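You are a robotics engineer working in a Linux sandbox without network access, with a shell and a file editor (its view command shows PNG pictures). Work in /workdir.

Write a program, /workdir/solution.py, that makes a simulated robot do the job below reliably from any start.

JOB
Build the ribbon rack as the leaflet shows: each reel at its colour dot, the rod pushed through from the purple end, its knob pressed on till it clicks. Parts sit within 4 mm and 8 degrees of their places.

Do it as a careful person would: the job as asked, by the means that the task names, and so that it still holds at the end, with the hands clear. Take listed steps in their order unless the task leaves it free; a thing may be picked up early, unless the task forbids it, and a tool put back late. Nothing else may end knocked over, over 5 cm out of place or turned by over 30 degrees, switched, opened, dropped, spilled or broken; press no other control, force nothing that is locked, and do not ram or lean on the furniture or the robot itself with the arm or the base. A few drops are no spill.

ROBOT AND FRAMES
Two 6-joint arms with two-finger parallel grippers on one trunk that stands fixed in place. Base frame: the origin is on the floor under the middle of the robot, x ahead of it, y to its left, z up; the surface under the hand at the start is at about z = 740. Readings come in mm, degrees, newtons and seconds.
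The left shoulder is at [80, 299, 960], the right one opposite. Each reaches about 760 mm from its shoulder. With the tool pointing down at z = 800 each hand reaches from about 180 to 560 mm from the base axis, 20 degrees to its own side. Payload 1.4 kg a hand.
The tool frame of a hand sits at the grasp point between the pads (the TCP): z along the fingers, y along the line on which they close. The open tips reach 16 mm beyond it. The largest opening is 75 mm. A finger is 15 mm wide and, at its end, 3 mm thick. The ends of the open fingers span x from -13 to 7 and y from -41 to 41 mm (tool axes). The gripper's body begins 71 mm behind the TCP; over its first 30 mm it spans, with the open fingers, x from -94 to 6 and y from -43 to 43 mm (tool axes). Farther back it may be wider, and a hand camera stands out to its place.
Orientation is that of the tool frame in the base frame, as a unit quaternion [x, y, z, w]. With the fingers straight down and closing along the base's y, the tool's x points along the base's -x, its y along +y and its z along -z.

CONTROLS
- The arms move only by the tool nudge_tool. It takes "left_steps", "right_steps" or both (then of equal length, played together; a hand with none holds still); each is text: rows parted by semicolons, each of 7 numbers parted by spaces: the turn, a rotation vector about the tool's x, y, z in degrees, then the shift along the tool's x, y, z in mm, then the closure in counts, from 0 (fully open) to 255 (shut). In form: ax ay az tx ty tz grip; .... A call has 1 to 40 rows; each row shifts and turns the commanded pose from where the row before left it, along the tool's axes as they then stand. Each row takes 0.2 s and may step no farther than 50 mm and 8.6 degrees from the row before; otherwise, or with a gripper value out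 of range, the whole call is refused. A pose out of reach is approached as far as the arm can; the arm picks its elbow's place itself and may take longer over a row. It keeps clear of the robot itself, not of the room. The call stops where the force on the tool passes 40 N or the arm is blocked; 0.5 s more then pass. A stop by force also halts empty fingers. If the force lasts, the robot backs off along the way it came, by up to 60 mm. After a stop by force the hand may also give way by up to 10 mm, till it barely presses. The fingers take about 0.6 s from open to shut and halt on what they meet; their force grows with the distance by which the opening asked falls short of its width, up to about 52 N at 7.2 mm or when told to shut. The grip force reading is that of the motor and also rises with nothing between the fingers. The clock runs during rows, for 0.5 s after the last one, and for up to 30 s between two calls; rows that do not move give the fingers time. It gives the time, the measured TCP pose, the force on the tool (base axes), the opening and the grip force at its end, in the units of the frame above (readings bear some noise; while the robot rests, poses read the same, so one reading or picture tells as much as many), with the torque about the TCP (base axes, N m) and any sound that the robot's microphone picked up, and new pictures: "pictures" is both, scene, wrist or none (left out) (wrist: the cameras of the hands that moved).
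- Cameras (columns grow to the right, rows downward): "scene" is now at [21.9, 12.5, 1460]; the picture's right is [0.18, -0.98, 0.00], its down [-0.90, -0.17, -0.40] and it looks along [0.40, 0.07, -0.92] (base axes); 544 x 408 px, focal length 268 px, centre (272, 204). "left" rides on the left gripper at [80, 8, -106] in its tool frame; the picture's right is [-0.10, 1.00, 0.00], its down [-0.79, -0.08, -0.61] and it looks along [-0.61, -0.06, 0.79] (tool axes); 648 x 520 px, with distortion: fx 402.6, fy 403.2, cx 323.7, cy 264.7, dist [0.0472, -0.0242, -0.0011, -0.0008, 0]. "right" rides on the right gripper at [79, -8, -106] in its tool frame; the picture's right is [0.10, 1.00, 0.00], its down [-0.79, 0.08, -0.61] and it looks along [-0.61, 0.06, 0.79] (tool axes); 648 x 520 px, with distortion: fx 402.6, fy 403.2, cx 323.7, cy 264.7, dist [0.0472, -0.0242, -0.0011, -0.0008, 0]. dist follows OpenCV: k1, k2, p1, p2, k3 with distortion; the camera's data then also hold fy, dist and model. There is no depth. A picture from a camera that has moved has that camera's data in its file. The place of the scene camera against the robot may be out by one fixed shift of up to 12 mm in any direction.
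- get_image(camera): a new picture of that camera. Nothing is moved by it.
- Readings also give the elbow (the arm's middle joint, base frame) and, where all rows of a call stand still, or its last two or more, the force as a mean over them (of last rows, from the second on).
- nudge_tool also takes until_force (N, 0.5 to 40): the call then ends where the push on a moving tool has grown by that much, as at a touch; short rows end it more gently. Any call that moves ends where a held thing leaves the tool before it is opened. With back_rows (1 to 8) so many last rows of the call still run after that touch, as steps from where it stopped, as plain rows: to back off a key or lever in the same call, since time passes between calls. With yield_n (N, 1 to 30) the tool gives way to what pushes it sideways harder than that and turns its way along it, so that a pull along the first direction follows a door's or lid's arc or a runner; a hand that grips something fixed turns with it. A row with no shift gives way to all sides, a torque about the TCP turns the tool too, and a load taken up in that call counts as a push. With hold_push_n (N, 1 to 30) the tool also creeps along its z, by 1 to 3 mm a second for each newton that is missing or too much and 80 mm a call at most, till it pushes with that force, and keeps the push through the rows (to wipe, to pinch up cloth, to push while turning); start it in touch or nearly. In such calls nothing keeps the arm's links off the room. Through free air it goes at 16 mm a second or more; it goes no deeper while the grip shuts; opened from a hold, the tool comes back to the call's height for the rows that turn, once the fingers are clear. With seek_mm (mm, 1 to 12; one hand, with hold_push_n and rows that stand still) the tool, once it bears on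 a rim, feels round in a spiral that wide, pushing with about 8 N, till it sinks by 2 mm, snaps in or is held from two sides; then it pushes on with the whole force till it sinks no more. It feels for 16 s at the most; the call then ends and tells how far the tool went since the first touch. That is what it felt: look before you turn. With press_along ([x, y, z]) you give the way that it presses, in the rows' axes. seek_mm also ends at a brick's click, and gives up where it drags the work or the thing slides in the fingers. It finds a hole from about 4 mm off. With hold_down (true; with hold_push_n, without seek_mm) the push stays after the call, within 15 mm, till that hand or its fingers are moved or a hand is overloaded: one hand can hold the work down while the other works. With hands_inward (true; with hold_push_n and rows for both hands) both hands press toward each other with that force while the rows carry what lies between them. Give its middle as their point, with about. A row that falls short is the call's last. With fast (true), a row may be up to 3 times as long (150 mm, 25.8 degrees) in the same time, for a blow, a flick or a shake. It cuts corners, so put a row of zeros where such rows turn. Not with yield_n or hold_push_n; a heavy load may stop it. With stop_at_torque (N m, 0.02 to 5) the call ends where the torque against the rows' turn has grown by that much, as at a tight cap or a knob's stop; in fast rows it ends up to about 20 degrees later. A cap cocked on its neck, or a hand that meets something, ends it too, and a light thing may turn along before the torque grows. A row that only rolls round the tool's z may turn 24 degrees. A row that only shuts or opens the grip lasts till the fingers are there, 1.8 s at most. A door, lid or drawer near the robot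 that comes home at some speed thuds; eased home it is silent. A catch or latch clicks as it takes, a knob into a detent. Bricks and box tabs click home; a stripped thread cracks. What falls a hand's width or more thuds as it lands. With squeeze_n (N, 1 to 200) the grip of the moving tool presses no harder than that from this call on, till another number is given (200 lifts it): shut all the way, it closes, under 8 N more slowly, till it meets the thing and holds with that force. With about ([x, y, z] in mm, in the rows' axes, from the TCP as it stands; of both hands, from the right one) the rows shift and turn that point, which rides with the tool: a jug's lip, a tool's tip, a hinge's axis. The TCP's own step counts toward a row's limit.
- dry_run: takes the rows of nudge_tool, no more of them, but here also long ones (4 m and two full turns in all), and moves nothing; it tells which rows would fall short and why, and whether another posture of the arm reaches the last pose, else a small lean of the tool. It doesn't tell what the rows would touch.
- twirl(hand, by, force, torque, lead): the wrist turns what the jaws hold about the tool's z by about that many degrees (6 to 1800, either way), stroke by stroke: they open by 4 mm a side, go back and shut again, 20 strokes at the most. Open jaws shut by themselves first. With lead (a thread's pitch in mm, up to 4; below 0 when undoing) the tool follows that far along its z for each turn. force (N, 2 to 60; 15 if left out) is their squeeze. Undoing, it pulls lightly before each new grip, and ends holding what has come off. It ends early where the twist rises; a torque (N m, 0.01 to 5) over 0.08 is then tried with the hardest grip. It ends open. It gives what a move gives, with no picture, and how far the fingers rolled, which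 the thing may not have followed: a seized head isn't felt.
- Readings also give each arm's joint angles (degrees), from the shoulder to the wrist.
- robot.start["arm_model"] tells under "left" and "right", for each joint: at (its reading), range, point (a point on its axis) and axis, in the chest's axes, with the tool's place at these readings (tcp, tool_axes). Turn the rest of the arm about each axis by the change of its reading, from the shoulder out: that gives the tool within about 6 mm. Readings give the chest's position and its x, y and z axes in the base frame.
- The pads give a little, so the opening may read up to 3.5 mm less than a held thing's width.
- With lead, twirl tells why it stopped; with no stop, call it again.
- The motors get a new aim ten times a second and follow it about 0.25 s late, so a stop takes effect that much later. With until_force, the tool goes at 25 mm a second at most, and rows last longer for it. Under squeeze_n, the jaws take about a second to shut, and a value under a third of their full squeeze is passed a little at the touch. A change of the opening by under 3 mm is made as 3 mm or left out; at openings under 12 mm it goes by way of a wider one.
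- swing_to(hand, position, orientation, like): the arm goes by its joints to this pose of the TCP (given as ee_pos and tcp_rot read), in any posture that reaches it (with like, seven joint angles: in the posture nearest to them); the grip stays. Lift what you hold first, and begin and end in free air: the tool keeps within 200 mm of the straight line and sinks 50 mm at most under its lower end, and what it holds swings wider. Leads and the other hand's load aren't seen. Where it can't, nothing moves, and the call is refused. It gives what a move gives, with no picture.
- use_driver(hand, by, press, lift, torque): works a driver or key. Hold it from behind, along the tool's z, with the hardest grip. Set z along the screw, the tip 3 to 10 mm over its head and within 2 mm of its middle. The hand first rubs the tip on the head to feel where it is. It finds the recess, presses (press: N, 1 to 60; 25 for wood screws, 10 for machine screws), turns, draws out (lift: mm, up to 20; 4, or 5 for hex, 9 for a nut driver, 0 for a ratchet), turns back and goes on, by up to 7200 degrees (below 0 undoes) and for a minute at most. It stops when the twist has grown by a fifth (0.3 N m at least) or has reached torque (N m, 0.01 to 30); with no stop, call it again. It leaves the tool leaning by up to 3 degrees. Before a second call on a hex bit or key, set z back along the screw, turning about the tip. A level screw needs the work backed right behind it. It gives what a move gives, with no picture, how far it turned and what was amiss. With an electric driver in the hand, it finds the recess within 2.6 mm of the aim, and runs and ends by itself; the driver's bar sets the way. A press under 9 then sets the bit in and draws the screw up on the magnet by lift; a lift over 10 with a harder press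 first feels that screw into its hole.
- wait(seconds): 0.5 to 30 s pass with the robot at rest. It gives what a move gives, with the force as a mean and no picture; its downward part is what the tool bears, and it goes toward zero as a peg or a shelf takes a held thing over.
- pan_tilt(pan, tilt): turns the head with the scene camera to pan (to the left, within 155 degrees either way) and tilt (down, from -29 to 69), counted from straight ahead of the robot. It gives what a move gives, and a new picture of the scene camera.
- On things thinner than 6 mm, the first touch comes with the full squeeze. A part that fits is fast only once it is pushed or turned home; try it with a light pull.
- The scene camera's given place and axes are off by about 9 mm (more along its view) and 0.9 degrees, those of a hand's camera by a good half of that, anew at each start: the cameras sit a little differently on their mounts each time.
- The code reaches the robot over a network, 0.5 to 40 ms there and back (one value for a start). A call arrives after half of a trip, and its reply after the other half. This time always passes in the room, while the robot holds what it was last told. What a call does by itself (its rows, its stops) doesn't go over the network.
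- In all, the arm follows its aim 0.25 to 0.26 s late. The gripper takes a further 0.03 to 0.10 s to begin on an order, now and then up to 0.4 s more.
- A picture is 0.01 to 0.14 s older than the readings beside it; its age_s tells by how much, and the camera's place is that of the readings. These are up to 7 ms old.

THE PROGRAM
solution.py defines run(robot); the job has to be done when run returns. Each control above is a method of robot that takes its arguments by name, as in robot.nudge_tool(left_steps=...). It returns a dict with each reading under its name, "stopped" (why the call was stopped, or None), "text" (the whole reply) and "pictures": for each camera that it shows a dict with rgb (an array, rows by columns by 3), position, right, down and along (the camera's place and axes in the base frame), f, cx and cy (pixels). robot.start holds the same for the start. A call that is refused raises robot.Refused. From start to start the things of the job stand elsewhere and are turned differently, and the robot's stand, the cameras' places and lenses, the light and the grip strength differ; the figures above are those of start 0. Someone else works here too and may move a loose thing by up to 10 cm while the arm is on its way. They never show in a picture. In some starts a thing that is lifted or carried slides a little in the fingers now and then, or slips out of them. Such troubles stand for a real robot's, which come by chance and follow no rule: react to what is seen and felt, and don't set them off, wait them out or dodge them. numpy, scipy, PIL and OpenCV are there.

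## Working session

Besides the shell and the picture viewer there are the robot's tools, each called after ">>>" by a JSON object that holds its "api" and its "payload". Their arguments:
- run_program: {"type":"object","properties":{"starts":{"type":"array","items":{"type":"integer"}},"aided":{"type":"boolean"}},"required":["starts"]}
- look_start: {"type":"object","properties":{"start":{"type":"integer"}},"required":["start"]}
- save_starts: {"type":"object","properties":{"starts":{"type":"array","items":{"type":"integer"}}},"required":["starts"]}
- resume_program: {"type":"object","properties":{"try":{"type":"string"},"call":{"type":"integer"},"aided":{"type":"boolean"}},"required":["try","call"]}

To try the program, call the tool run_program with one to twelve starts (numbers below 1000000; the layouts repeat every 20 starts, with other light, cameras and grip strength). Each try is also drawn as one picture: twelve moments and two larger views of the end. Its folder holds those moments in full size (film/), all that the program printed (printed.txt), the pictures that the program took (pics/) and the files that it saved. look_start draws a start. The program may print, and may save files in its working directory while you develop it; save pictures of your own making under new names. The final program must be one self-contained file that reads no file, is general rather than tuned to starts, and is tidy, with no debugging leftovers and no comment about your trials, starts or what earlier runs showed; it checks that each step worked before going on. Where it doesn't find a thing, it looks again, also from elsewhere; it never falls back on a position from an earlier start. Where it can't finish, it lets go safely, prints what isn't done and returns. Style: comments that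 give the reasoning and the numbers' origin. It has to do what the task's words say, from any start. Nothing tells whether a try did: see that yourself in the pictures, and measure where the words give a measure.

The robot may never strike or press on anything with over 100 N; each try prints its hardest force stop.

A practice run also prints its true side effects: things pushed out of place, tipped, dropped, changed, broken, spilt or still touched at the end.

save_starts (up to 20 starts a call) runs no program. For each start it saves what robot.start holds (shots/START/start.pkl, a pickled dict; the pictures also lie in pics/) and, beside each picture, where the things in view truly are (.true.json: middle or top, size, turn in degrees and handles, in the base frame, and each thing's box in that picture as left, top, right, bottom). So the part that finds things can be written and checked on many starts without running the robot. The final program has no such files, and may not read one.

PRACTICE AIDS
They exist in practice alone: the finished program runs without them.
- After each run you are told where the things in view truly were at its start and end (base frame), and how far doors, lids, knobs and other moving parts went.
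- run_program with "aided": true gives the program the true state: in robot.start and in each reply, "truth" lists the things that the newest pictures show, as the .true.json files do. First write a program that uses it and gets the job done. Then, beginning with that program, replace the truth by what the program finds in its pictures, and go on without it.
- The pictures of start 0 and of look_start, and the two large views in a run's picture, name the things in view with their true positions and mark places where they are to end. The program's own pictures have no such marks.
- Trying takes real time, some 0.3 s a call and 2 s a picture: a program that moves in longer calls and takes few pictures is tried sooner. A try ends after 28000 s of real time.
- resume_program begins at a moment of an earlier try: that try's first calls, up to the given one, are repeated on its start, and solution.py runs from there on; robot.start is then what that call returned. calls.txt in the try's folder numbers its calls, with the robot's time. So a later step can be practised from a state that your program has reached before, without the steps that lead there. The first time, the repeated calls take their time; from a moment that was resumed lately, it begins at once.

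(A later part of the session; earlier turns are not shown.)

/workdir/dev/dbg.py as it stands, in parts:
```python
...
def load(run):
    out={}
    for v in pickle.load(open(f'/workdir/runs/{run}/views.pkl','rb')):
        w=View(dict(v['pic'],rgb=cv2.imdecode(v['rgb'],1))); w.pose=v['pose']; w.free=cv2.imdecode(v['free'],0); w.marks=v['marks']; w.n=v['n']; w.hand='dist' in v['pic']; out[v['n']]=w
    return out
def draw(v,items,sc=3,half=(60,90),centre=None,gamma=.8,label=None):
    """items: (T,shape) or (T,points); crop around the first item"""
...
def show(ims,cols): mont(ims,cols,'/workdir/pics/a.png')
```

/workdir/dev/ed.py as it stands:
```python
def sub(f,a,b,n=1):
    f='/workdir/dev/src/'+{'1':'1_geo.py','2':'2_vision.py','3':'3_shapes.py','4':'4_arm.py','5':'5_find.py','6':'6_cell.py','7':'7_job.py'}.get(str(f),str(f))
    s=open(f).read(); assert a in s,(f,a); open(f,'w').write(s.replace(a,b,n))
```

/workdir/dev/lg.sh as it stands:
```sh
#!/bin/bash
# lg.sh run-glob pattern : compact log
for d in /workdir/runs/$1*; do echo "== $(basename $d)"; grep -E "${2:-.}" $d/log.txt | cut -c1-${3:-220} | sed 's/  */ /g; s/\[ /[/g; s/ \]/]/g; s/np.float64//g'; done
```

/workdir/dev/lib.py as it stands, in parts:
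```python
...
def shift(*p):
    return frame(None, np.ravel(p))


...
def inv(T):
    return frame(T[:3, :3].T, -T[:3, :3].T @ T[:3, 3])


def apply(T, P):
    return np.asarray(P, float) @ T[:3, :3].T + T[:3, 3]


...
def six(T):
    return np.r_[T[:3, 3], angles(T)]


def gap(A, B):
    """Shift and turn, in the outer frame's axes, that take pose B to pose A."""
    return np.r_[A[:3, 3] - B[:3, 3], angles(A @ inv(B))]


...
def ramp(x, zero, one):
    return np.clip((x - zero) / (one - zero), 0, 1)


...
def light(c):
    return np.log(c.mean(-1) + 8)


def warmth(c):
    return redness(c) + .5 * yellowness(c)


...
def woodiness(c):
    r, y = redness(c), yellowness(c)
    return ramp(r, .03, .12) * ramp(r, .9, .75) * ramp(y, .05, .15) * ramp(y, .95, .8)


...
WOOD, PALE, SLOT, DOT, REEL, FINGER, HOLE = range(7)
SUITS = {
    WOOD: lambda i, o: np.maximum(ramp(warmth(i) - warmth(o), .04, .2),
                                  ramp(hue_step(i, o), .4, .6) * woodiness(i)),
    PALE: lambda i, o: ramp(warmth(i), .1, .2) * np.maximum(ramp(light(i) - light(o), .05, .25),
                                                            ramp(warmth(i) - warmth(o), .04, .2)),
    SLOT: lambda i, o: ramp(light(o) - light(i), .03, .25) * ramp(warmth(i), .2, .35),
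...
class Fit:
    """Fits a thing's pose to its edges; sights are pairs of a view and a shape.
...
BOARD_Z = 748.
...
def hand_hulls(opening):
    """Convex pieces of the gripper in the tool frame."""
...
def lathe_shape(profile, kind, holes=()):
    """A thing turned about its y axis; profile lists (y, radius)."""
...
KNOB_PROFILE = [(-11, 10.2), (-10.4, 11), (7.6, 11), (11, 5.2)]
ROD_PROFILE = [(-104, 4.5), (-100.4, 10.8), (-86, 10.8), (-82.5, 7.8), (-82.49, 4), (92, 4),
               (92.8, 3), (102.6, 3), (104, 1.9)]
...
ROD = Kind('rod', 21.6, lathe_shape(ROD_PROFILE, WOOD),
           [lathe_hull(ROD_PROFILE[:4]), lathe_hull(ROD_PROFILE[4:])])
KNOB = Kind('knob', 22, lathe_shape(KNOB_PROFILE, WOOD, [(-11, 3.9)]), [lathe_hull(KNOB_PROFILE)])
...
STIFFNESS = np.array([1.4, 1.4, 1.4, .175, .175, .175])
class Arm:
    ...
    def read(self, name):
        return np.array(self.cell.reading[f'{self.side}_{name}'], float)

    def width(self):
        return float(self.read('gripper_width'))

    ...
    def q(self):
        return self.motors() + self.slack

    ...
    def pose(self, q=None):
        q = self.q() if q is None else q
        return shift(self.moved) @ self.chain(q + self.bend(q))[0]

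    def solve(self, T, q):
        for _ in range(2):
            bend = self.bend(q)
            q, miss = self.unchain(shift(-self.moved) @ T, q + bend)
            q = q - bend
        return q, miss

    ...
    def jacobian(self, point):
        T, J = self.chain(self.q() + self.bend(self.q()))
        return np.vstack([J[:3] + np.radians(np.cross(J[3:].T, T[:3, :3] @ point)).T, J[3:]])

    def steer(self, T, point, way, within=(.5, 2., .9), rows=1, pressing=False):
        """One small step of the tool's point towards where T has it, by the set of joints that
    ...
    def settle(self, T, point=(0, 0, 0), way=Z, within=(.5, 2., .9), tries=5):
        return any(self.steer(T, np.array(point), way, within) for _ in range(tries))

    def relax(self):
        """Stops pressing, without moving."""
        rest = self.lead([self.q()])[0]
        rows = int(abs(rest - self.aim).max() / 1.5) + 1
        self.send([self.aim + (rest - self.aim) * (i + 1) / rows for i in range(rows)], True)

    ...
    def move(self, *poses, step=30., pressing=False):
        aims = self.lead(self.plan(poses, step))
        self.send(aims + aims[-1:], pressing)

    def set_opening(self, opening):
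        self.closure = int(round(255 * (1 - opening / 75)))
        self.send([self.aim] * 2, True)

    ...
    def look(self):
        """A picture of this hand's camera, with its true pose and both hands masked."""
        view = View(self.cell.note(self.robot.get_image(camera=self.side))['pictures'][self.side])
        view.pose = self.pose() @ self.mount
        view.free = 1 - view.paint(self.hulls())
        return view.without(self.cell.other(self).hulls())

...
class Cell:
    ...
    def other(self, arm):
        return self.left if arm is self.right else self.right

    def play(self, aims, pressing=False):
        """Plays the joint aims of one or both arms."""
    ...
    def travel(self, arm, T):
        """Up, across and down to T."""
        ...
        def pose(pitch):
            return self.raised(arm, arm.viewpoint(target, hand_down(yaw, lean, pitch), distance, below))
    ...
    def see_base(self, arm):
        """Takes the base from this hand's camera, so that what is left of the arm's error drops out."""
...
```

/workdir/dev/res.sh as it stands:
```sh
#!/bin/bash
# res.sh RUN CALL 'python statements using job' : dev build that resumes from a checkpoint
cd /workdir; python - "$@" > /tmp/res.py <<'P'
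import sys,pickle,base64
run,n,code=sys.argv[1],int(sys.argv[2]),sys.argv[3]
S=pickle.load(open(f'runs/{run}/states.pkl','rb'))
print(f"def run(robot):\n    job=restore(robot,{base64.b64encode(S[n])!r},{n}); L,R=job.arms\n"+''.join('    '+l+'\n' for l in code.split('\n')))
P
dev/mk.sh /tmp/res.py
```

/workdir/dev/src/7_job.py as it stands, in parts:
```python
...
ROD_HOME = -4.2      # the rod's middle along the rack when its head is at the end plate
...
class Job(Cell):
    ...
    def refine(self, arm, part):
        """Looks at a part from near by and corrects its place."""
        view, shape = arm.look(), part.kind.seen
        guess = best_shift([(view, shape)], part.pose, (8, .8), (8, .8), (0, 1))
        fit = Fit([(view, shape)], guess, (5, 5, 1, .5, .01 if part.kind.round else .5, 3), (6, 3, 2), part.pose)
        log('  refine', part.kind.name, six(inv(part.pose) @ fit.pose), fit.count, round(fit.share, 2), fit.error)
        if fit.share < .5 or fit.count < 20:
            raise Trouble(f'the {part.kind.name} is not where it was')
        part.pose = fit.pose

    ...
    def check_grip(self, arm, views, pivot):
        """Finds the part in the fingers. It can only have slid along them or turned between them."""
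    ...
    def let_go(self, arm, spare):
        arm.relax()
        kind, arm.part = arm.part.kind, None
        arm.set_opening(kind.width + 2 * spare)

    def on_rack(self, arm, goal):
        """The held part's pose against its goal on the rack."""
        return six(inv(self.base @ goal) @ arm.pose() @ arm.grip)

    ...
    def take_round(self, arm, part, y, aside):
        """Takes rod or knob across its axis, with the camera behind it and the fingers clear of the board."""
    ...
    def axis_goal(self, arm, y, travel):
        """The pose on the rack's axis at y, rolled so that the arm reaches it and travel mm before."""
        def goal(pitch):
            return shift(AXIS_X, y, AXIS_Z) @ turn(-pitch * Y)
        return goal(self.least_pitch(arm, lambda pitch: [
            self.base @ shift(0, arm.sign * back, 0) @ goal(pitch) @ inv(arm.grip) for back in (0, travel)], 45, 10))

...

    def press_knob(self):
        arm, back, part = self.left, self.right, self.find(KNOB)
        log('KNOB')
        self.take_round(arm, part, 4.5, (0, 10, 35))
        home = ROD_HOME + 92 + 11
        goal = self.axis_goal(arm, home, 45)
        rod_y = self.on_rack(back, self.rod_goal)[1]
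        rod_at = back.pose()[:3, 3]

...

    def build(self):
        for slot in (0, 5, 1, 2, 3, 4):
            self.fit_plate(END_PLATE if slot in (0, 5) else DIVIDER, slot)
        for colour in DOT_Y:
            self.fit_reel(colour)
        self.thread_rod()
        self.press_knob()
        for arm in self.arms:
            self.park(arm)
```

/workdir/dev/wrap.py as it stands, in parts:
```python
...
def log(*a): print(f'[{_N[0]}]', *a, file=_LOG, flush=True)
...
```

View /workdir/pics/a.png

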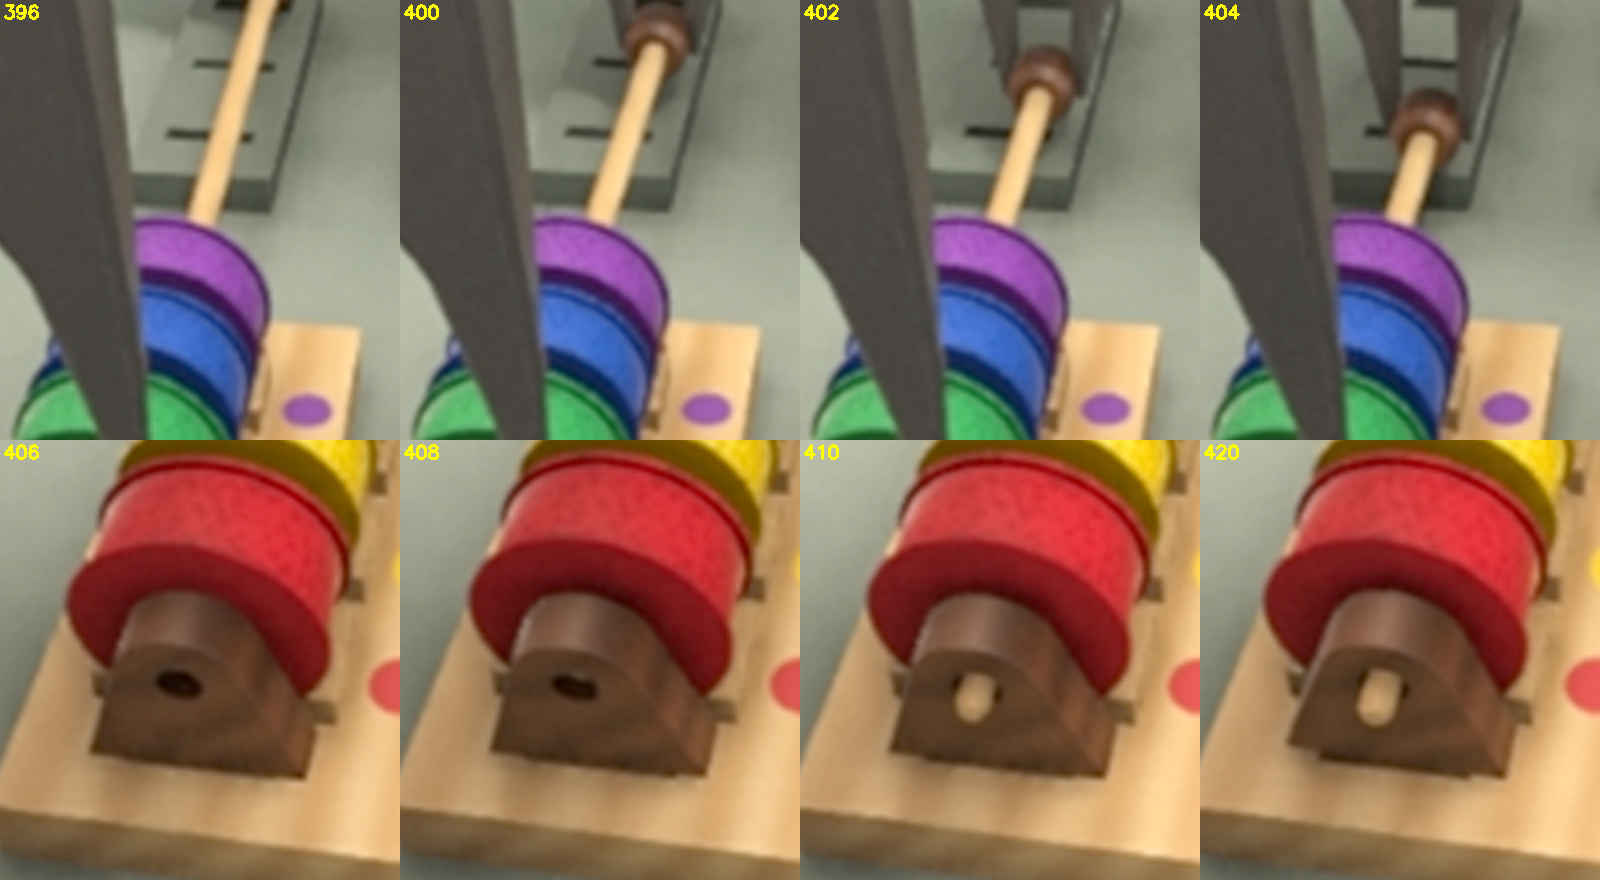

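```bash
cd /workdir; python - <<'E'
import sys; sys.path.insert(0,'/workdir/dev')
from ed import sub
sub(7,"(8, .8), (8, .8), (0, 1))\n        fit = Fit([(view, shape)], guess, (5, 5, 1, .5,","(8, .8), (8, .8), (4, 2))\n        fit = Fit([(view, shape)], guess, (5, 5, 2.5, .3,")
s=open('/workdir/dev/src/7_job.py').read()
a=s.index("    def press_knob(self):"); b=s.index("    def build(self):")
s=s[:a]+'''    def reseat(self, arm):
        """Lets the rod drop into its holes and takes it again as it lies."""
        arm.relax()
        arm.set_opening(ROD.width + 8)
        arm.set_opening(0)

    def squeeze(self):
        """Both hands press towards each other along the rod, harder step by step, until it clicks.
        The wrists would bend by over 10 degrees under that force, so each motor is aimed ahead by
        what its share of the load costs it, and by what it has still given way."""
        way = self.base[:3, 1]
        rest = {arm: arm.q() for arm in self.arms}
        extra = {arm: np.zeros(6) for arm in self.arms}
        clicked = False
        for force in np.arange(2, 35, 2.):
            aims, gone = {}, {arm: gap(arm.pose(), arm.pose(rest[arm]))[:3] @ way for arm in self.arms}
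            for arm in self.arms:
                J = arm.jacobian(arm.grip[:3, 3])
                along = np.linalg.solve(J, np.r_[way, 0, 0, 0])
                held = rest[arm] + along * (gone[arm] - gone[self.other(arm)]) / 2
                extra[arm] += .5 * (held - arm.q())
                lead = np.degrees(J[:3].T @ way) / 1000 * -arm.sign * force / STIFFNESS
                aim = held + arm.band[:, 0] + lead + extra[arm]
                aims[arm] = [arm.aim + (aim - arm.aim) * s for s in (1 / 3, 2 / 3, 1, 1)]
            self.play(aims, True)
            log('  press', force, *[x for a in self.arms for x in (a.read('wrist_force'), gap(a.pose(), a.pose(rest[a])))])
            clicked = 'click' in self.reading['text']
            if clicked:
                break
        self.left.look(); self.right.look()
        eased = {arm: arm.lead([arm.q()])[0] for arm in self.arms}
        n = int(max(abs(arm.aim - eased[arm]).max() for arm in self.arms) / 1.5) + 1
        self.play({arm: [arm.aim + (eased[arm] - arm.aim) * (i + 1) / n for i in range(n)] for arm in self.arms}, True)
        return clicked

    def press_knob(self):
        arm, back, part = self.left, self.right, self.find(KNOB)
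        log('KNOB')
        self.take_round(arm, part, 4.5, (0, 10, 35))
        home = ROD_HOME + 92 + 11
        goal = self.axis_goal(arm, home, 45)
        rod_y = self.on_rack(back, self.rod_goal)[1]
        rod_at = back.pose()[:3, 3]

        def tool(y, x=0, z=0):
            return self.base @ shift(x, y, z) @ goal @ inv(arm.grip)

        def left_to_go():
            return self.on_rack(arm, goal)[1] - rod_y - (back.pose()[:3, 3] - rod_at) @ self.base[:3, 1]

        self.travel(arm, tool(40))
        self.check_grip(arm, [arm.look()], np.zeros(3))
        point = apply(arm.grip, -11 * Y)
        for dx, dz in [(0, 0), (0, 0), (0, 1.5), (0, -1.5), (1.5, 0), (-1.5, 0)]:
            for _ in range(2):
                self.see_base(arm)
                arm.settle(tool(rod_y + 12 + 5, dx, dz - .5), point, self.base[:3, 1], (.5, 2, .9))
            log('  aimed', self.on_rack(arm, goal), left_to_go())
            arm.steer(tool(rod_y + 2, dx, dz - .5), point, self.base[:3, 1], (.5, 2, 1.5), 3, True)
            log('  touched', self.on_rack(arm, goal), left_to_go(), arm.read('wrist_force'), back.read('wrist_force'))
            arm.look()
            if left_to_go() < 9:
                break
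            arm.move(tool(rod_y + 12 + 7), step=5)
        self.squeeze()
        log('  eased', left_to_go())
        for a in self.arms:
            self.let_go(a, 6)
            a.move(shift(0, 10 * a.sign, 30) @ a.pose(), step=8)

'''+s[b:]
open('/workdir/dev/src/7_job.py','w').write(s)
E
dev/res.sh 014_start0 421 'b=(309,35)
lay={KNOB:[(134,158,759)]}
job.find=lambda k: Part(k,shift(np.array(lay[k].pop(0))+[b[0],b[1],0]))
L.look(); job.reseat(R); L.look(); log(R.read("wrist_force"),R.width()); job.press_knob()
for a in job.arms: job.park(a)
job.view_from(L,job.base[:3,3],0,35,260)'; head -3 runs/014_start0/calls.txt; tail -7 runs/014_start0/calls.txt
```

```text
1 6.6 s nudge_tool
2 9.7 s nudge_tool
3 9.7 s get_image
419 528.8 s nudge_tool
420 528.8 s get_image
421 530.2 s nudge_tool
422 531.1 s nudge_tool
423 533.5 s nudge_tool
424 535.0 s nudge_tool
425 535.0 s get_image
```

>>> {"api": "resume_program", "payload": {"try": "014_start0", "call": 421}}

```text
start 0: the program ran to its end; ended at 546 s after 16 calls; force stops 0; side effects: ribbon board is still touched; ribbon rod is still touched; picture: runs/015_start0/film.png
truly, at the start (base frame, mm): rack divider middle [228.0, -170.0, 777.0], turned -90.0 degrees; end plate middle [228.0, -220.0, 777.0], turned -90.0 degrees; rack divider middle [228.0, -270.0, 777.0], turned -90.0 degrees; rack divider middle [328.0, -170.0, 777.0], turned -90.0 degrees; rack divider middle [328.0, -220.0, 777.0], turned -90.0 degrees; end plate middle [328.0, -270.0, 777.0], turned -90.0 degrees; ribbon reel middle [238.0, 265.0, 776.0], turned 179.0 degrees; ribbon reel middle [343.0, 265.0, 776.0], turned 178.0 degrees; ribbon reel middle [238.0, 315.0, 776.0], turned 179.0 degrees; ribbon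 reel middle [343.0, 315.0, 776.0], turned 178.0 degrees; ribbon reel middle [238.0, 215.0, 776.0], turned 178.0 degrees; rack rod middle [443.0, 7.0, 766.0], turned 0.0 degrees; end knob middle [443.0, 193.0, 759.0], turned -93.0 degrees; rack base middle [309.0, 35.0, 761.0], turned -90.0 degrees; ribbon project board middle [323.0, 20.0, 753.0], turned -90.0 degrees; leaflet middle [614.0, 42.0, 873.0], turned -92.0 degrees
truly, at the end (base frame, mm): rack divider middle [313.0, 82.0, 780.0], turned -90.0 degrees; end plate middle [313.0, 116.0, 780.0], turned -90.0 degrees; rack divider middle [313.0, 51.0, 780.0], turned -90.0 degrees; rack divider middle [313.0, 20.0, 780.0], turned -90.0 degrees; rack divider middle [313.0, -11.0, 780.0], turned -90.0 degrees; end plate middle [313.0, -45.0, 780.0], turned -90.0 degrees; ribbon reel middle [313.0, 99.0, 794.0], turned 180.0 degrees; ribbon reel middle [313.0, 68.0, 794.0], turned 180.0 degrees; ribbon reel middle [313.0, 36.0, 794.0], turned 180.0 degrees; ribbon reel middle [313.0, 5.0, 794.0], turned 180.0 degrees; ribbon reel middle [313.0, -25.0, 794.0], turned 180.0 degrees; rack rod middle [313.0, 26.0, 794.0], turned 0.0 degrees; end knob middle [443.0, 193.0, 759.0], turned -104.0 degrees; ribbon project board middle [323.0, 20.0, 753.0], turned -90.0 degrees; rack base middle [309.0, 35.0, 761.0], turned -90.0 degrees; leaflet middle [614.0, 42.0, 873.0], turned -92.0 degrees
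force"),R.width()); job.press_knob()
                                                                             ~~~~~~~~~~~~~~^^
  File "solution.py", line 1183, in press_knob
    self.take_round(arm, part, 4.5, (0, 10, 35))
    ~~~~~~~~~~~~~~~^^^^^^^^^^^^^^^^^^^^^^^^^^^^^
  File "solution.py", line 1088, in take_round
    self.take(arm, part, shift(0, y, up) @ aspect, 5, aside)
    ~~~~~~~~~^^^^^^^^^^^^^^^^^^^^^^^^^^^^^^^^^^^^^^^^^^^^^^^
  File "solution.py", line 949, in take
    raise Trouble(f'the fingers did not get the {kind.name}')
<run_path>.Trouble: the fingers did not get the knob
```

```bash
cd /workdir; dev/lg.sh 015 . 230 | grep -v "^ *File\|^  \|~~" | head -60; python dev/v.py 015_start0
```

```text
== 015_start0
[426] [-1. -0.3 0.2] 20.4
[426] KNOB
[426] pitch 0 up 7.769781887329941
[430] refine knob [-2.26 -1.55 -3.73 0.01 0. 0.] 44 0.96 [0.21 1.07 0.68 0.3 0.01 1.12]
[437] took knob 25.6 [-0.6 0.22 0.18 -0.04 0.35 0.09]
[437] Traceback (most recent call last):
 try: _run(_Robot(robot))
 L.look(); job.reseat(R); L.look(); log(R.read("wrist_force"),R.width()); job.press_knob()
 self.take_round(arm, part, 4.5, (0, 10, 35))
 self.take(arm, part, shift(0, y, up) @ aspect, 5, aside)
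 raise Trouble(f'the fingers did not get the {kind.name}')
<run_path>.Trouble: the fingers did not get the knob
[422, 426, 430]
```

```bash
cd /workdir; cat > dev/t30.py <<'E'
from dbg import *
V=load('015_start0'); v=V[430]; K=v.marks[-1][2]
def box(x0,x1,y0,y1,z0,z1):
    P=[]
    for s in np.linspace(0,1,12):
        for x in(x0,x1):
            P+=[[x,y0+s*(y1-y0),z1]]
        P+=[[x0+s*(x1-x0),y1,z] for z in(z0,z1) if int(s*11)%3==0]
    return np.array(P)
P=np.r_[box(8.8,12.8,-12,12,-11,-8),box(-12.8,-8.8,-12,12,-11,-8)]
v2=V[426]
show([draw(v,[(K,P)],sc=6,half=(60,60),gamma=.55),draw(v2,[],sc=1.5,half=(300,240),centre=(324,260))],2)
E
python dev/t30.py
```

```text
(no output)
```

View /workdir/pics/a.png

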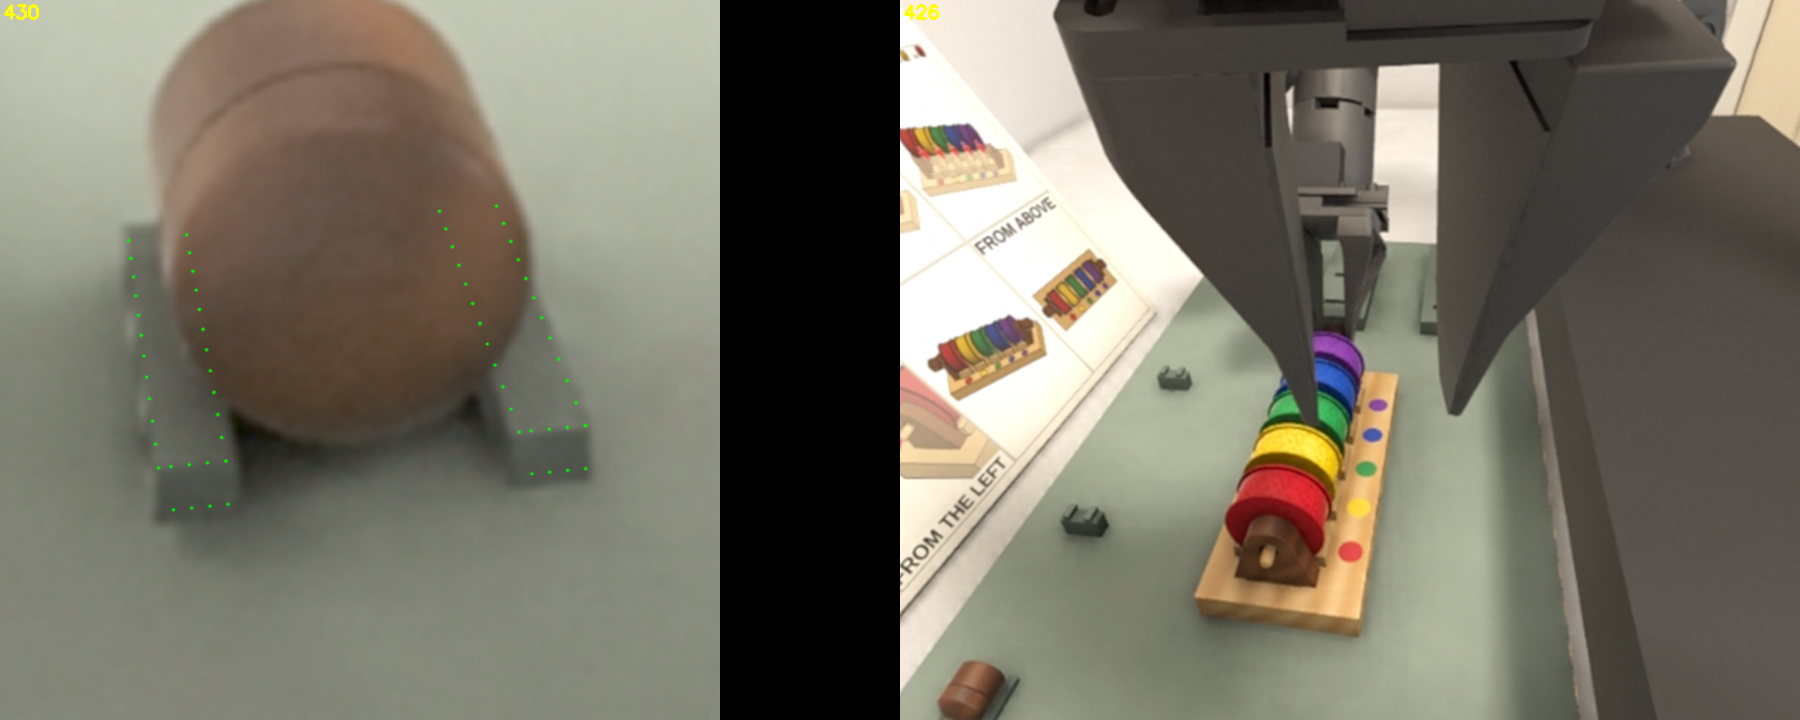

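```bash
cd /workdir; python - <<'E'
import sys; sys.path.insert(0,'/workdir/dev')
from ed import sub
sub(7,"def take_round(self, arm, part, y, aside):","def take_round(self, arm, part, y, depth, aside):")
sub(7,"""np.vstack(hand_hulls(part.kind.width + 8)))[:, 2].min()
        up = np.clip((BOARD_Z + 3 - lowest) / np.cos(np.radians(pitch)), 6, 11)""","""np.vstack(hand_hulls(22)))[:, 2].min()
        up = np.clip((part.pose[2, 3] - depth - lowest) / np.cos(np.radians(pitch)), 7, 12.5)""")
sub(7,"self.take_round(arm, part, -98.5, (0, -10, 35))","self.take_round(arm, part, -98.5, part.pose[2, 3] - BOARD_Z - 4, (0, -10, 35))")
sub(7,"self.take_round(arm, part, 4.5, (0, 10, 35))","self.take_round(arm, part, 4, 5.3, (0, 10, 35))")
E
dev/res.sh 015_start0 426 'b=(309,35)
lay={KNOB:[(134,158,759)]}
job.find=lambda k: Part(k,shift(np.array(lay[k].pop(0))+[b[0],b[1],0]))
job.press_knob()
for a in job.arms: job.park(a)
job.view_from(L,job.base[:3,3],0,35,260)'
```

```text
(no output)
```

>>> {"api": "resume_program", "payload": {"try": "015_start0", "call": 426}}

```text
start 0: the program ran to its end; ended at 542 s after 7 calls; force stops 0; side effects: ribbon board is still touched; ribbon rod is still touched; picture: runs/016_start0/film.png
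truly, at the start (base frame, mm): rack divider middle [228.0, -170.0, 777.0], turned -90.0 degrees; end plate middle [228.0, -220.0, 777.0], turned -90.0 degrees; rack divider middle [228.0, -270.0, 777.0], turned -90.0 degrees; rack divider middle [328.0, -170.0, 777.0], turned -90.0 degrees; rack divider middle [328.0, -220.0, 777.0], turned -90.0 degrees; end plate middle [328.0, -270.0, 777.0], turned -90.0 degrees; ribbon reel middle [238.0, 265.0, 776.0], turned 179.0 degrees; ribbon reel middle [343.0, 265.0, 776.0], turned 178.0 degrees; ribbon reel middle [238.0, 315.0, 776.0], turned 179.0 degrees; ribbon reel middle [343.0, 315.0, 776.0], turned 178.0 degrees; ribbon reel middle [238.0, 215.0, 776.0], turned 178.0 degrees; rack rod middle [443.0, 7.0, 766.0], turned 0.0 degrees; end knob middle [443.0, 193.0, 759.0], turned -93.0 degrees; rack base middle [309.0, 35.0, 761.0], turned -90.0 degrees; ribbon project board middle [323.0, 20.0, 753.0], turned -90.0 degrees; leaflet middle [614.0, 42.0, 873.0], turned -92.0 degrees
truly, at the end (base frame, mm): rack divider middle [313.0, 82.0, 780.0], turned -90.0 degrees; end plate middle [313.0, 116.0, 780.0], turned -90.0 degrees; rack divider middle [313.0, 51.0, 780.0], turned -90.0 degrees; rack divider middle [313.0, 20.0, 780.0], turned -90.0 degrees; rack divider middle [313.0, -11.0, 780.0], turned -90.0 degrees; end plate middle [313.0, -45.0, 780.0], turned -90.0 degrees; ribbon reel middle [313.0, 99.0, 794.0], turned 180.0 degrees; ribbon reel middle [313.0, 68.0, 794.0], turned 180.0 degrees; ribbon reel middle [313.0, 36.0, 794.0], turned 180.0 degrees; ribbon reel middle [313.0, 5.0, 794.0], turned 180.0 degrees; ribbon reel middle [313.0, -25.0, 794.0], turned 180.0 degrees; rack rod middle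 [313.0, 26.0, 794.0], turned 0.0 degrees; end knob middle [443.0, 193.0, 759.0], turned -99.0 degrees; ribbon project board middle [323.0, 20.0, 753.0], turned -90.0 degrees; rack base middle [309.0, 35.0, 761.0], turned -90.0 degrees; leaflet middle [614.0, 42.0, 873.0], turned -92.0 degrees
Robot(robot))
         ~~~~^^^^^^^^^^^^^^^
  File "solution.py", line 1231, in run
    job.press_knob()
    ~~~~~~~~~~~~~~^^
  File "solution.py", line 1183, in press_knob
    self.take_round(arm, part, 4, 5.3, (0, 10, 35))
    ~~~~~~~~~~~~~~~^^^^^^^^^^^^^^^^^^^^^^^^^^^^^^^^
  File "solution.py", line 1088, in take_round
    self.take(arm, part, shift(0, y, up) @ aspect, 5, aside)
    ~~~~~~~~~^^^^^^^^^^^^^^^^^^^^^^^^^^^^^^^^^^^^^^^^^^^^^^^
  File "solution.py", line 949, in take
    raise Trouble(f'the fingers did not get the {kind.name}')
<run_path>.Trouble: the fingers did not get the knob
```

```bash
cd /workdir; dev/lg.sh 016 . 230 | grep -v "^ *File\|^  \|~~" | head -60; python dev/v.py 016_start0
```

```text
== 016_start0
[426] KNOB
[426] pitch 0 up 10.469781887329987
[430] refine knob [-2.37 -1.68 -3.66 0.01 0. -0.28] 44 0.96 [0.2 1.03 0.7 0.3 0.01 1.08]
[433] took knob 25.6 [-0.53 0.06 0.76 0.05 0.48 0.25]
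[433] Traceback (most recent call last):
 try: _run(_Robot(robot))
 job.press_knob()
 self.take_round(arm, part, 4, 5.3, (0, 10, 35))
 self.take(arm, part, shift(0, y, up) @ aspect, 5, aside)
 raise Trouble(f'the fingers did not get the {kind.name}')
<run_path>.Trouble: the fingers did not get the knob
[430]
```

```bash
cd /workdir; python - <<'E'
import sys; sys.path.insert(0,'/workdir/dev')
from ed import sub
sub(7,"""        arm.set_opening(0)
        # Shut, the""","""        arm.set_opening(0)
        for _ in range(3):
            if arm.width() > kind.width + 2:     # the fingers have met the rails that it lies between
                log('  wide', arm.width(), six(inv(part.pose) @ arm.pose()), arm.read('wrist_force')); arm.look()
                arm.set_opening(kind.width + 2 * spare)
                T = shift(0, 0, 1.2) @ T
                arm.settle(T, within=(1, .5, 1), tries=3)
                arm.set_opening(0)
        # Shut, the""")
E
dev/res.sh 015_start0 426 'b=(309,35)
lay={KNOB:[(134,158,759)]}
job.find=lambda k: Part(k,shift(np.array(lay[k].pop(0))+[b[0],b[1],0]))
job.press_knob()
for a in job.arms: job.park(a)
job.view_from(L,job.base[:3,3],0,35,260)'
```

```text
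(no output)
```

>>> {"api": "resume_program", "payload": {"try": "015_start0", "call": 426}}

```text
start 0: the program ran to its end; ended at 556 s after 20 calls; force stops 0; side effects: ribbon rod is still touched; ribbon knob is still touched; picture: runs/017_start0/film.png
truly, at the start (base frame, mm): rack divider middle [228.0, -170.0, 777.0], turned -90.0 degrees; end plate middle [228.0, -220.0, 777.0], turned -90.0 degrees; rack divider middle [228.0, -270.0, 777.0], turned -90.0 degrees; rack divider middle [328.0, -170.0, 777.0], turned -90.0 degrees; rack divider middle [328.0, -220.0, 777.0], turned -90.0 degrees; end plate middle [328.0, -270.0, 777.0], turned -90.0 degrees; ribbon reel middle [238.0, 265.0, 776.0], turned 179.0 degrees; ribbon reel middle [343.0, 265.0, 776.0], turned 178.0 degrees; ribbon reel middle [238.0, 315.0, 776.0], turned 179.0 degrees; ribbon reel middle [343.0, 315.0, 776.0], turned 178.0 degrees; ribbon reel middle [238.0, 215.0, 776.0], turned 178.0 degrees; rack rod middle [443.0, 7.0, 766.0], turned 0.0 degrees; end knob middle [443.0, 193.0, 759.0], turned -93.0 degrees; rack base middle [309.0, 35.0, 761.0], turned -90.0 degrees; ribbon project board middle [323.0, 20.0, 753.0], turned -90.0 degrees; leaflet middle [614.0, 42.0, 873.0], turned -92.0 degrees
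truly, at the end (base frame, mm): end plate middle [313.0, 116.0, 780.0], turned -90.0 degrees; rack divider middle [313.0, 51.0, 780.0], turned -90.0 degrees; rack divider middle [313.0, 20.0, 780.0], turned -90.0 degrees; rack divider middle [313.0, -11.0, 780.0], turned -90.0 degrees; end plate middle [313.0, -45.0, 780.0], turned -90.0 degrees; ribbon reel middle [313.0, 99.0, 794.0], turned 180.0 degrees; ribbon reel middle [313.0, 68.0, 794.0], turned 180.0 degrees; ribbon reel middle [313.0, 36.0, 794.0], turned 180.0 degrees; ribbon reel middle [313.0, 5.0, 794.0], turned 180.0 degrees; ribbon reel middle [313.0, -25.0, 794.0], turned 180.0 degrees; rack rod middle [313.0, 26.0, 794.0], turned 0.0 degrees; end knob middle [309.0, 176.0, 790.0], turned 14.0 degrees; ribbon project board middle [323.0, 20.0, 753.0], turned -90.0 degrees; rack base middle [309.0, 35.0, 761.0], turned -90.0 degrees; leaflet middle [614.0, 42.0, 873.0], turned -92.0 degrees
Traceback (most recent call last):
  File "solution.py", line 1282, in run
    try: _run(_Robot(robot))
         ~~~~^^^^^^^^^^^^^^^
  File "solution.py", line 1238, in run
    job.press_knob()
    ~~~~~~~~~~~~~~^^
  File "solution.py", line 1203, in press_knob
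    self.check_grip(arm, [arm.look()], np.zeros(3))
    ~~~~~~~~~~~~~~~^^^^^^^^^^^^^^^^^^^^^^^^^^^^^^^^
  File "solution.py", line 978, in check_grip
    raise Trouble(f'the {kind.name} is not to be made out in the fingers')
<run_path>.Trouble: the knob is not to be made out in the fingers
```

```bash
cd /workdir; dev/lg.sh 017 . 230 | grep -v "^ *File\|^  \|~~" | head -60; python dev/v.py 017_start0
```

```text
== 017_start0
[426] KNOB
[426] pitch 0 up 10.469781887329987
[430] refine knob [-2.31 -1.68 -3.73 0.01 0. -0.21] 44 0.96 [0.19 1.05 0.69 0.3 0.01 1.08]
[435] wide 25.6 [0.67 3.7 9.58 107.84 106.39 -33.43] [-1.6 0.2 0.7]
[441] took knob 21.0 [-0.83 0.1 -1.58 1.76 0.33 0.02]
[446] grip knob [-0.01 -0.12 4.33 -0.8 0. -0.] 3 0.13 [0.2 3.44 1.28 4.59 0.2 0.2]
[446] Traceback (most recent call last):
 try: _run(_Robot(robot))
 job.press_knob()
 self.check_grip(arm, [arm.look()], np.zeros(3))
 raise Trouble(f'the {kind.name} is not to be made out in the fingers')
<run_path>.Trouble: the knob is not to be made out in the fingers
[430, 436, 446]
```

```bash
cd /workdir; python dev/v.py 017_start0 3 2.5 436r:220,170,440,400 446r:220,170,440,400 446:220,170,440,400
```

```text
(no output)
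```

View /workdir/pics/a.png

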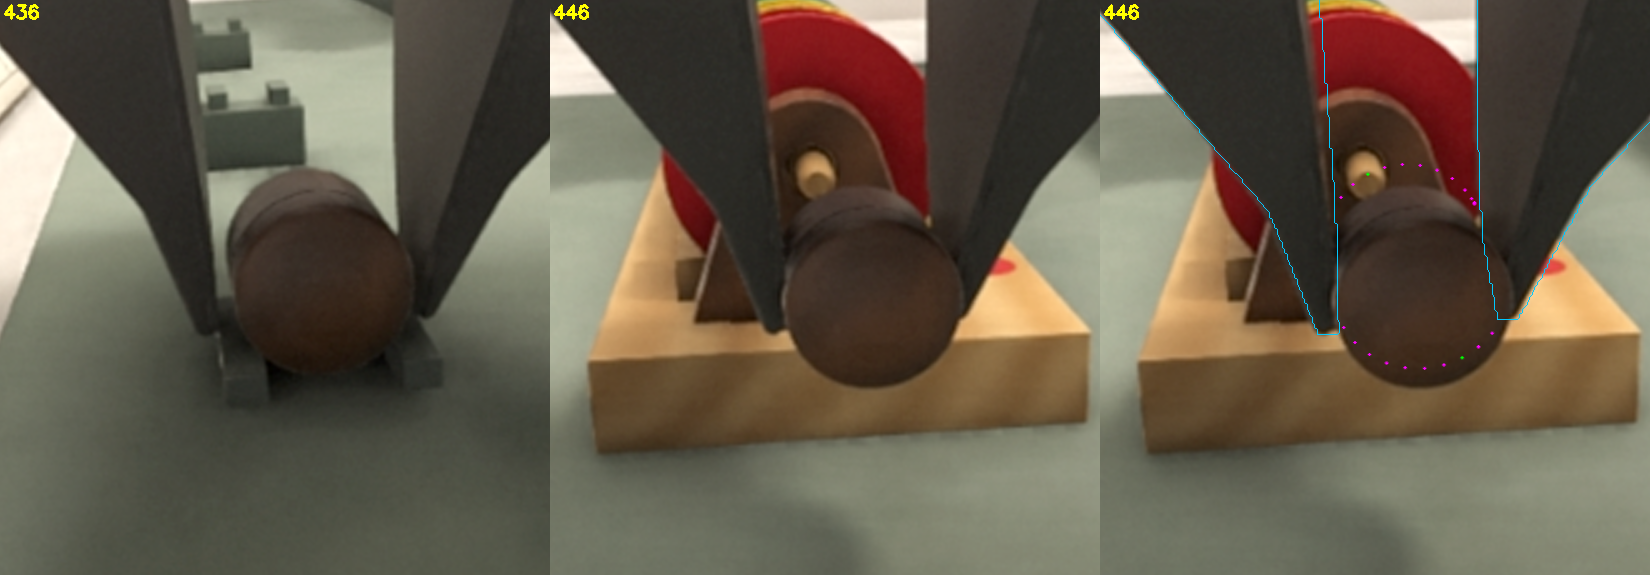

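```bash
cd /workdir; python - <<'E'
import sys; sys.path.insert(0,'/workdir/dev')
from ed import sub
sub(2,"WOOD, PALE, SLOT, DOT, REEL, FINGER, HOLE = range(7)","WOOD, PALE, DARK, SLOT, DOT, REEL, FINGER, HOLE = range(8)")
sub(2,"""    PALE: lambda i, o: ramp(warmth(i), .1, .2) * np.maximum(ramp(light(i) - light(o), .05, .25),
                                                            ramp(warmth(i) - warmth(o), .04, .2)),
""","""    PALE: lambda i, o: np.maximum(SUITS[WOOD](i, o), ramp(light(i) - light(o), .05, .25) * woodiness(i)),
    DARK: lambda i, o: np.maximum(SUITS[WOOD](i, o), ramp(light(o) - light(i), .2, .5) * woodiness(i)),
""")
sub(3,"lathe_shape(ROD_PROFILE, WOOD)","lathe_shape(ROD_PROFILE, DARK)")
sub(3,"lathe_shape(KNOB_PROFILE, WOOD,","lathe_shape(KNOB_PROFILE, DARK,")
sub(3,"[[6.5, 0, 14.7], [6.5, 2.7, 14.7], [-6.5, 0, 13.3],","[[7, 0, 16], [7, 2.7, 16], [-6.5, 0, 14],")
sub(7,"7, 12.5)","8, 14)")
E
dev/res.sh 017_start0 445 'job.take_round=lambda *a: None; job.find=lambda k: None
job.press_knob()
for a in job.arms: job.park(a)
job.view_from(L,job.base[:3,3],0,35,260)'
```

```text
(no output)
```

>>> {"api": "resume_program", "payload": {"try": "017_start0", "call": 445}}

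```text
start 0: the program ran to its end; ended at 594 s after 34 calls; force stops 1, the hardest at 40 N; side effects: ribbon end0 is still touched; ribbon rod is still touched; ribbon knob is still touched; picture: runs/018_start0/film.png
truly, at the start (base frame, mm): rack divider middle [228.0, -170.0, 777.0], turned -90.0 degrees; end plate middle [228.0, -220.0, 777.0], turned -90.0 degrees; rack divider middle [228.0, -270.0, 777.0], turned -90.0 degrees; rack divider middle [328.0, -170.0, 777.0], turned -90.0 degrees; rack divider middle [328.0, -220.0, 777.0], turned -90.0 degrees; end plate middle [328.0, -270.0, 777.0], turned -90.0 degrees; ribbon reel middle [238.0, 265.0, 776.0], turned 179.0 degrees; ribbon reel middle [343.0, 265.0, 776.0], turned 178.0 degrees; ribbon reel middle [238.0, 315.0, 776.0], turned 179.0 degrees; ribbon reel middle [343.0, 315.0, 776.0], turned 178.0 degrees; ribbon reel middle [238.0, 215.0, 776.0], turned 178.0 degrees; rack rod middle [443.0, 7.0, 766.0], turned 0.0 degrees; end knob middle [443.0, 193.0, 759.0], turned -93.0 degrees; rack base middle [309.0, 35.0, 761.0], turned -90.0 degrees; ribbon project board middle [323.0, 20.0, 753.0], turned -90.0 degrees; leaflet middle [614.0, 42.0, 873.0], turned -92.0 degrees
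truly, at the end (base frame, mm): end plate middle [313.0, 115.0, 780.0], turned -90.0 degrees; rack divider middle [313.0, 51.0, 780.0], turned -90.0 degrees; rack divider middle [313.0, 20.0, 780.0], turned -90.0 degrees; rack divider middle [313.0, -11.0, 780.0], turned -90.0 degrees; end plate middle [313.0, -45.0, 780.0], turned -90.0 degrees; ribbon reel middle [313.0, 96.0, 794.0], turned 180.0 degrees; ribbon reel middle [313.0, 68.0, 794.0], turned -180.0 degrees; ribbon reel middle [313.0, 36.0, 794.0], turned -180.0 degrees; ribbon reel middle [313.0, 5.0, 794.0], turned -180.0 degrees; ribbon reel middle [313.0, -25.0, 794.0], turned -180.0 degrees; rack rod middle [312.0, 31.0, 794.0], turned 0.0 degrees; end knob middle [312.0, 135.0, 794.0], turned -164.0 degrees; ribbon project board middle [323.0, 20.0, 753.0], turned -90.0 degrees; rack base middle [309.0, 35.0, 761.0], turned -90.0 degrees; leaflet middle [614.0, 42.0, 873.0], turned -92.0 degrees
~~~~~~~~~~~^^
  File "solution.py", line 1216, in press_knob
    self.squeeze()
    ~~~~~~~~~~~~^^
  File "solution.py", line 1176, in squeeze
    self.play(aims, True)
    ~~~~~~~~~^^^^^^^^^^^^
  File "solution.py", line 1274, in _play
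    try: _P0(s, aims, pressing, **o); r = True
         ~~~^^^^^^^^^^^^^^^^^^^^^^^^
  File "solution.py", line 809, in play
    raise Trouble(reply['stopped'] or 'a move fell short')
<run_path>.Trouble: stopped in row 4 (left hand): the force on the tool passed its limit at 40 N (the readings are from after the stop); the commanded pose is now the measured one
```

```bash
cd /workdir; dev/lg.sh 018 . 230 | grep -v "^ *File\|^  \|~~" | head -60; python dev/v.py 018_start0
```

```text
== 018_start0
[445] KNOB
[449] grip knob [-0.02 0.12 1.73 0.06 -0. 0.] 19 0.79 [0.19 1.57 0.68 2.85 0.2 0.2]
[450] base [2.13 -0.04 2.16 0.19 -0.36 -0.94] 63 0.79 [0.4 0.76 0.71 0.5 0.33 0.32]
[456] base [0.36 0.26 -0.29 0.28 -0.25 0.32] 104 0.83 [0.22 0.53 0.42 0.34 0.28 0.17]
[461] aimed [0. 17.33 -0.43 -0.44 -0.8 0.08] 19.42542776316479
[462] touched [-1.92 2.57 -0.78 0.76 -0.94 0.43] 4.751529742728773 [0.3 1.2 0.5] [0. -1.1 0.7]
[464] press 2.0 [-1.5 0.9 -0.1] [1.44 -4.08 2.07 -1.23 -0.16 -0.19] [0.2 -0.6 -0.8] [0.3 1.35 0.48 0.41 0.01 -0.03]
[465] press 4.0 [-0.6 3.9 0.2] [0.91 -6.28 2.09 -0.78 -0.23 -0.19] [0.2 -3.5 -0.9] [0.15 3.41 1.1 0.56 0.01 -0.11]
[466] press 6.0 [0.7 6.5 -0.5] [0.3 -6.1 1.64 -0.34 -0.13 -0.14] [-1.9 -8. 0.3] [0.11 5.84 0.82 0.48 0.06 0.07]
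[467] press 8.0 [-0.2 9.8 2.5] [-0.13 -6.59 0.52 -0.13 0.03 -0.04] [-1.1 -9.3 0.6] [-0.29 6.97 0.89 0.14 0.22 0.05]
[468] press 10.0 [-0.1 11.8 3.8] [-0.17 -7.06 0.54 0.05 0.08 0.23] [-0.7 -13. 1.1] [-0.1 7.44 0.97 0.15 0.15 -0.01]
[469] press 12.0 [-0.4 14. 3.7] [-0.12 -7.49 0.65 -0.01 0.06 0.16] [-0.9 -15.2 0.9] [-0.15 7.81 1.11 0.18 0.07 0.05]
[470] >> nudge_tool None heard: snap
[470] press 14.0 [-1.6 17.2 5.2] [0.2 -8.7 1.17 -0.16 -0.06 -0.06] [-1.7 -15.4 1.6] [0.19 8.79 1.15 0.19 -0.01 0.]
[471] press 16.0 [-1.7 20.5 4.9] [0.16 -9.18 1.37 -0.26 -0.01 -0.04] [-1.5 -18.7 1.4] [0.23 9.33 1.07 0.12 -0.04 -0.07]
[472] press 18.0 [-1.3 22.7 7.1] [0.33 -9.58 1.37 -0.23 -0.06 -0.03] [-1.5 -21.2 2.4] [0.52 9.97 1.17 0.16 -0.16 -0.03]
[473] press 20.0 [-0.8 24.2 5.7] [0.39 -10.02 1.57 -0.24 -0.05 0.03] [-2. -22.8 3.6] [0.57 10.44 1.14 0.18 -0.14 0.]
[474] press 22.0 [-1.6 26.2 6.8] [0.35 -10.39 1.82 -0.27 -0.04 -0.01] [-2.1 -26.3 4.8] [0.85 11.02 1.29 0.12 -0.15 -0.01]
[475] press 24.0 [-1.6 29.6 8.9] [0.5 -11. 1.78 -0.05 0.01 0.19] [-2.3 -28.3 4.1] [1.28 11.77 1.34 0.05 -0.05 -0.05]
[476] press 26.0 [-1.1 30.9 9.] [0.64 -11.49 1.95 -0.03 -0.09 0.2] [-1.8 -29. 4.6] [1.5 12.16 1.47 0.12 -0.05 -0.03]
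[477] press 28.0 [-2.2 32. 9.5] [0.57 -12.19 2.01 -0.07 -0.13 0.08] [-1.9 -29.9 5.1] [1.33 12.82 1.77 0.25 -0.1 -0.]
[478] press 30.0 [-2.1 35.6 11.] [0.73 -12.72 1.65 -0.01 -0.2 0.01] [-2.7 -33.4 5.9] [1.44 13.3 1.87 0.18 -0.15 -0.02]
[479] >> nudge_tool stopped in row 4 (left hand): the force on the tool passed its limit at 40 N (the readings are from after the stop); the commanded pose is now the measured one stops so far: 1, the hardest at 40 N|stopped in 
[479] Traceback (most recent call last):
 try: _run(_Robot(robot))
 job.press_knob()
 self.squeeze()
 self.play(aims, True)
 try: _P0(s, aims, pressing, **o); r = True
 raise Trouble(reply['stopped'] or 'a move fell short')
<run_path>.Trouble: stopped in row 4 (left hand): the force on the tool passed its limit at 40 N (the readings are from after the stop); the commanded pose is now the measured one
[449, 450, 456, 463]
```

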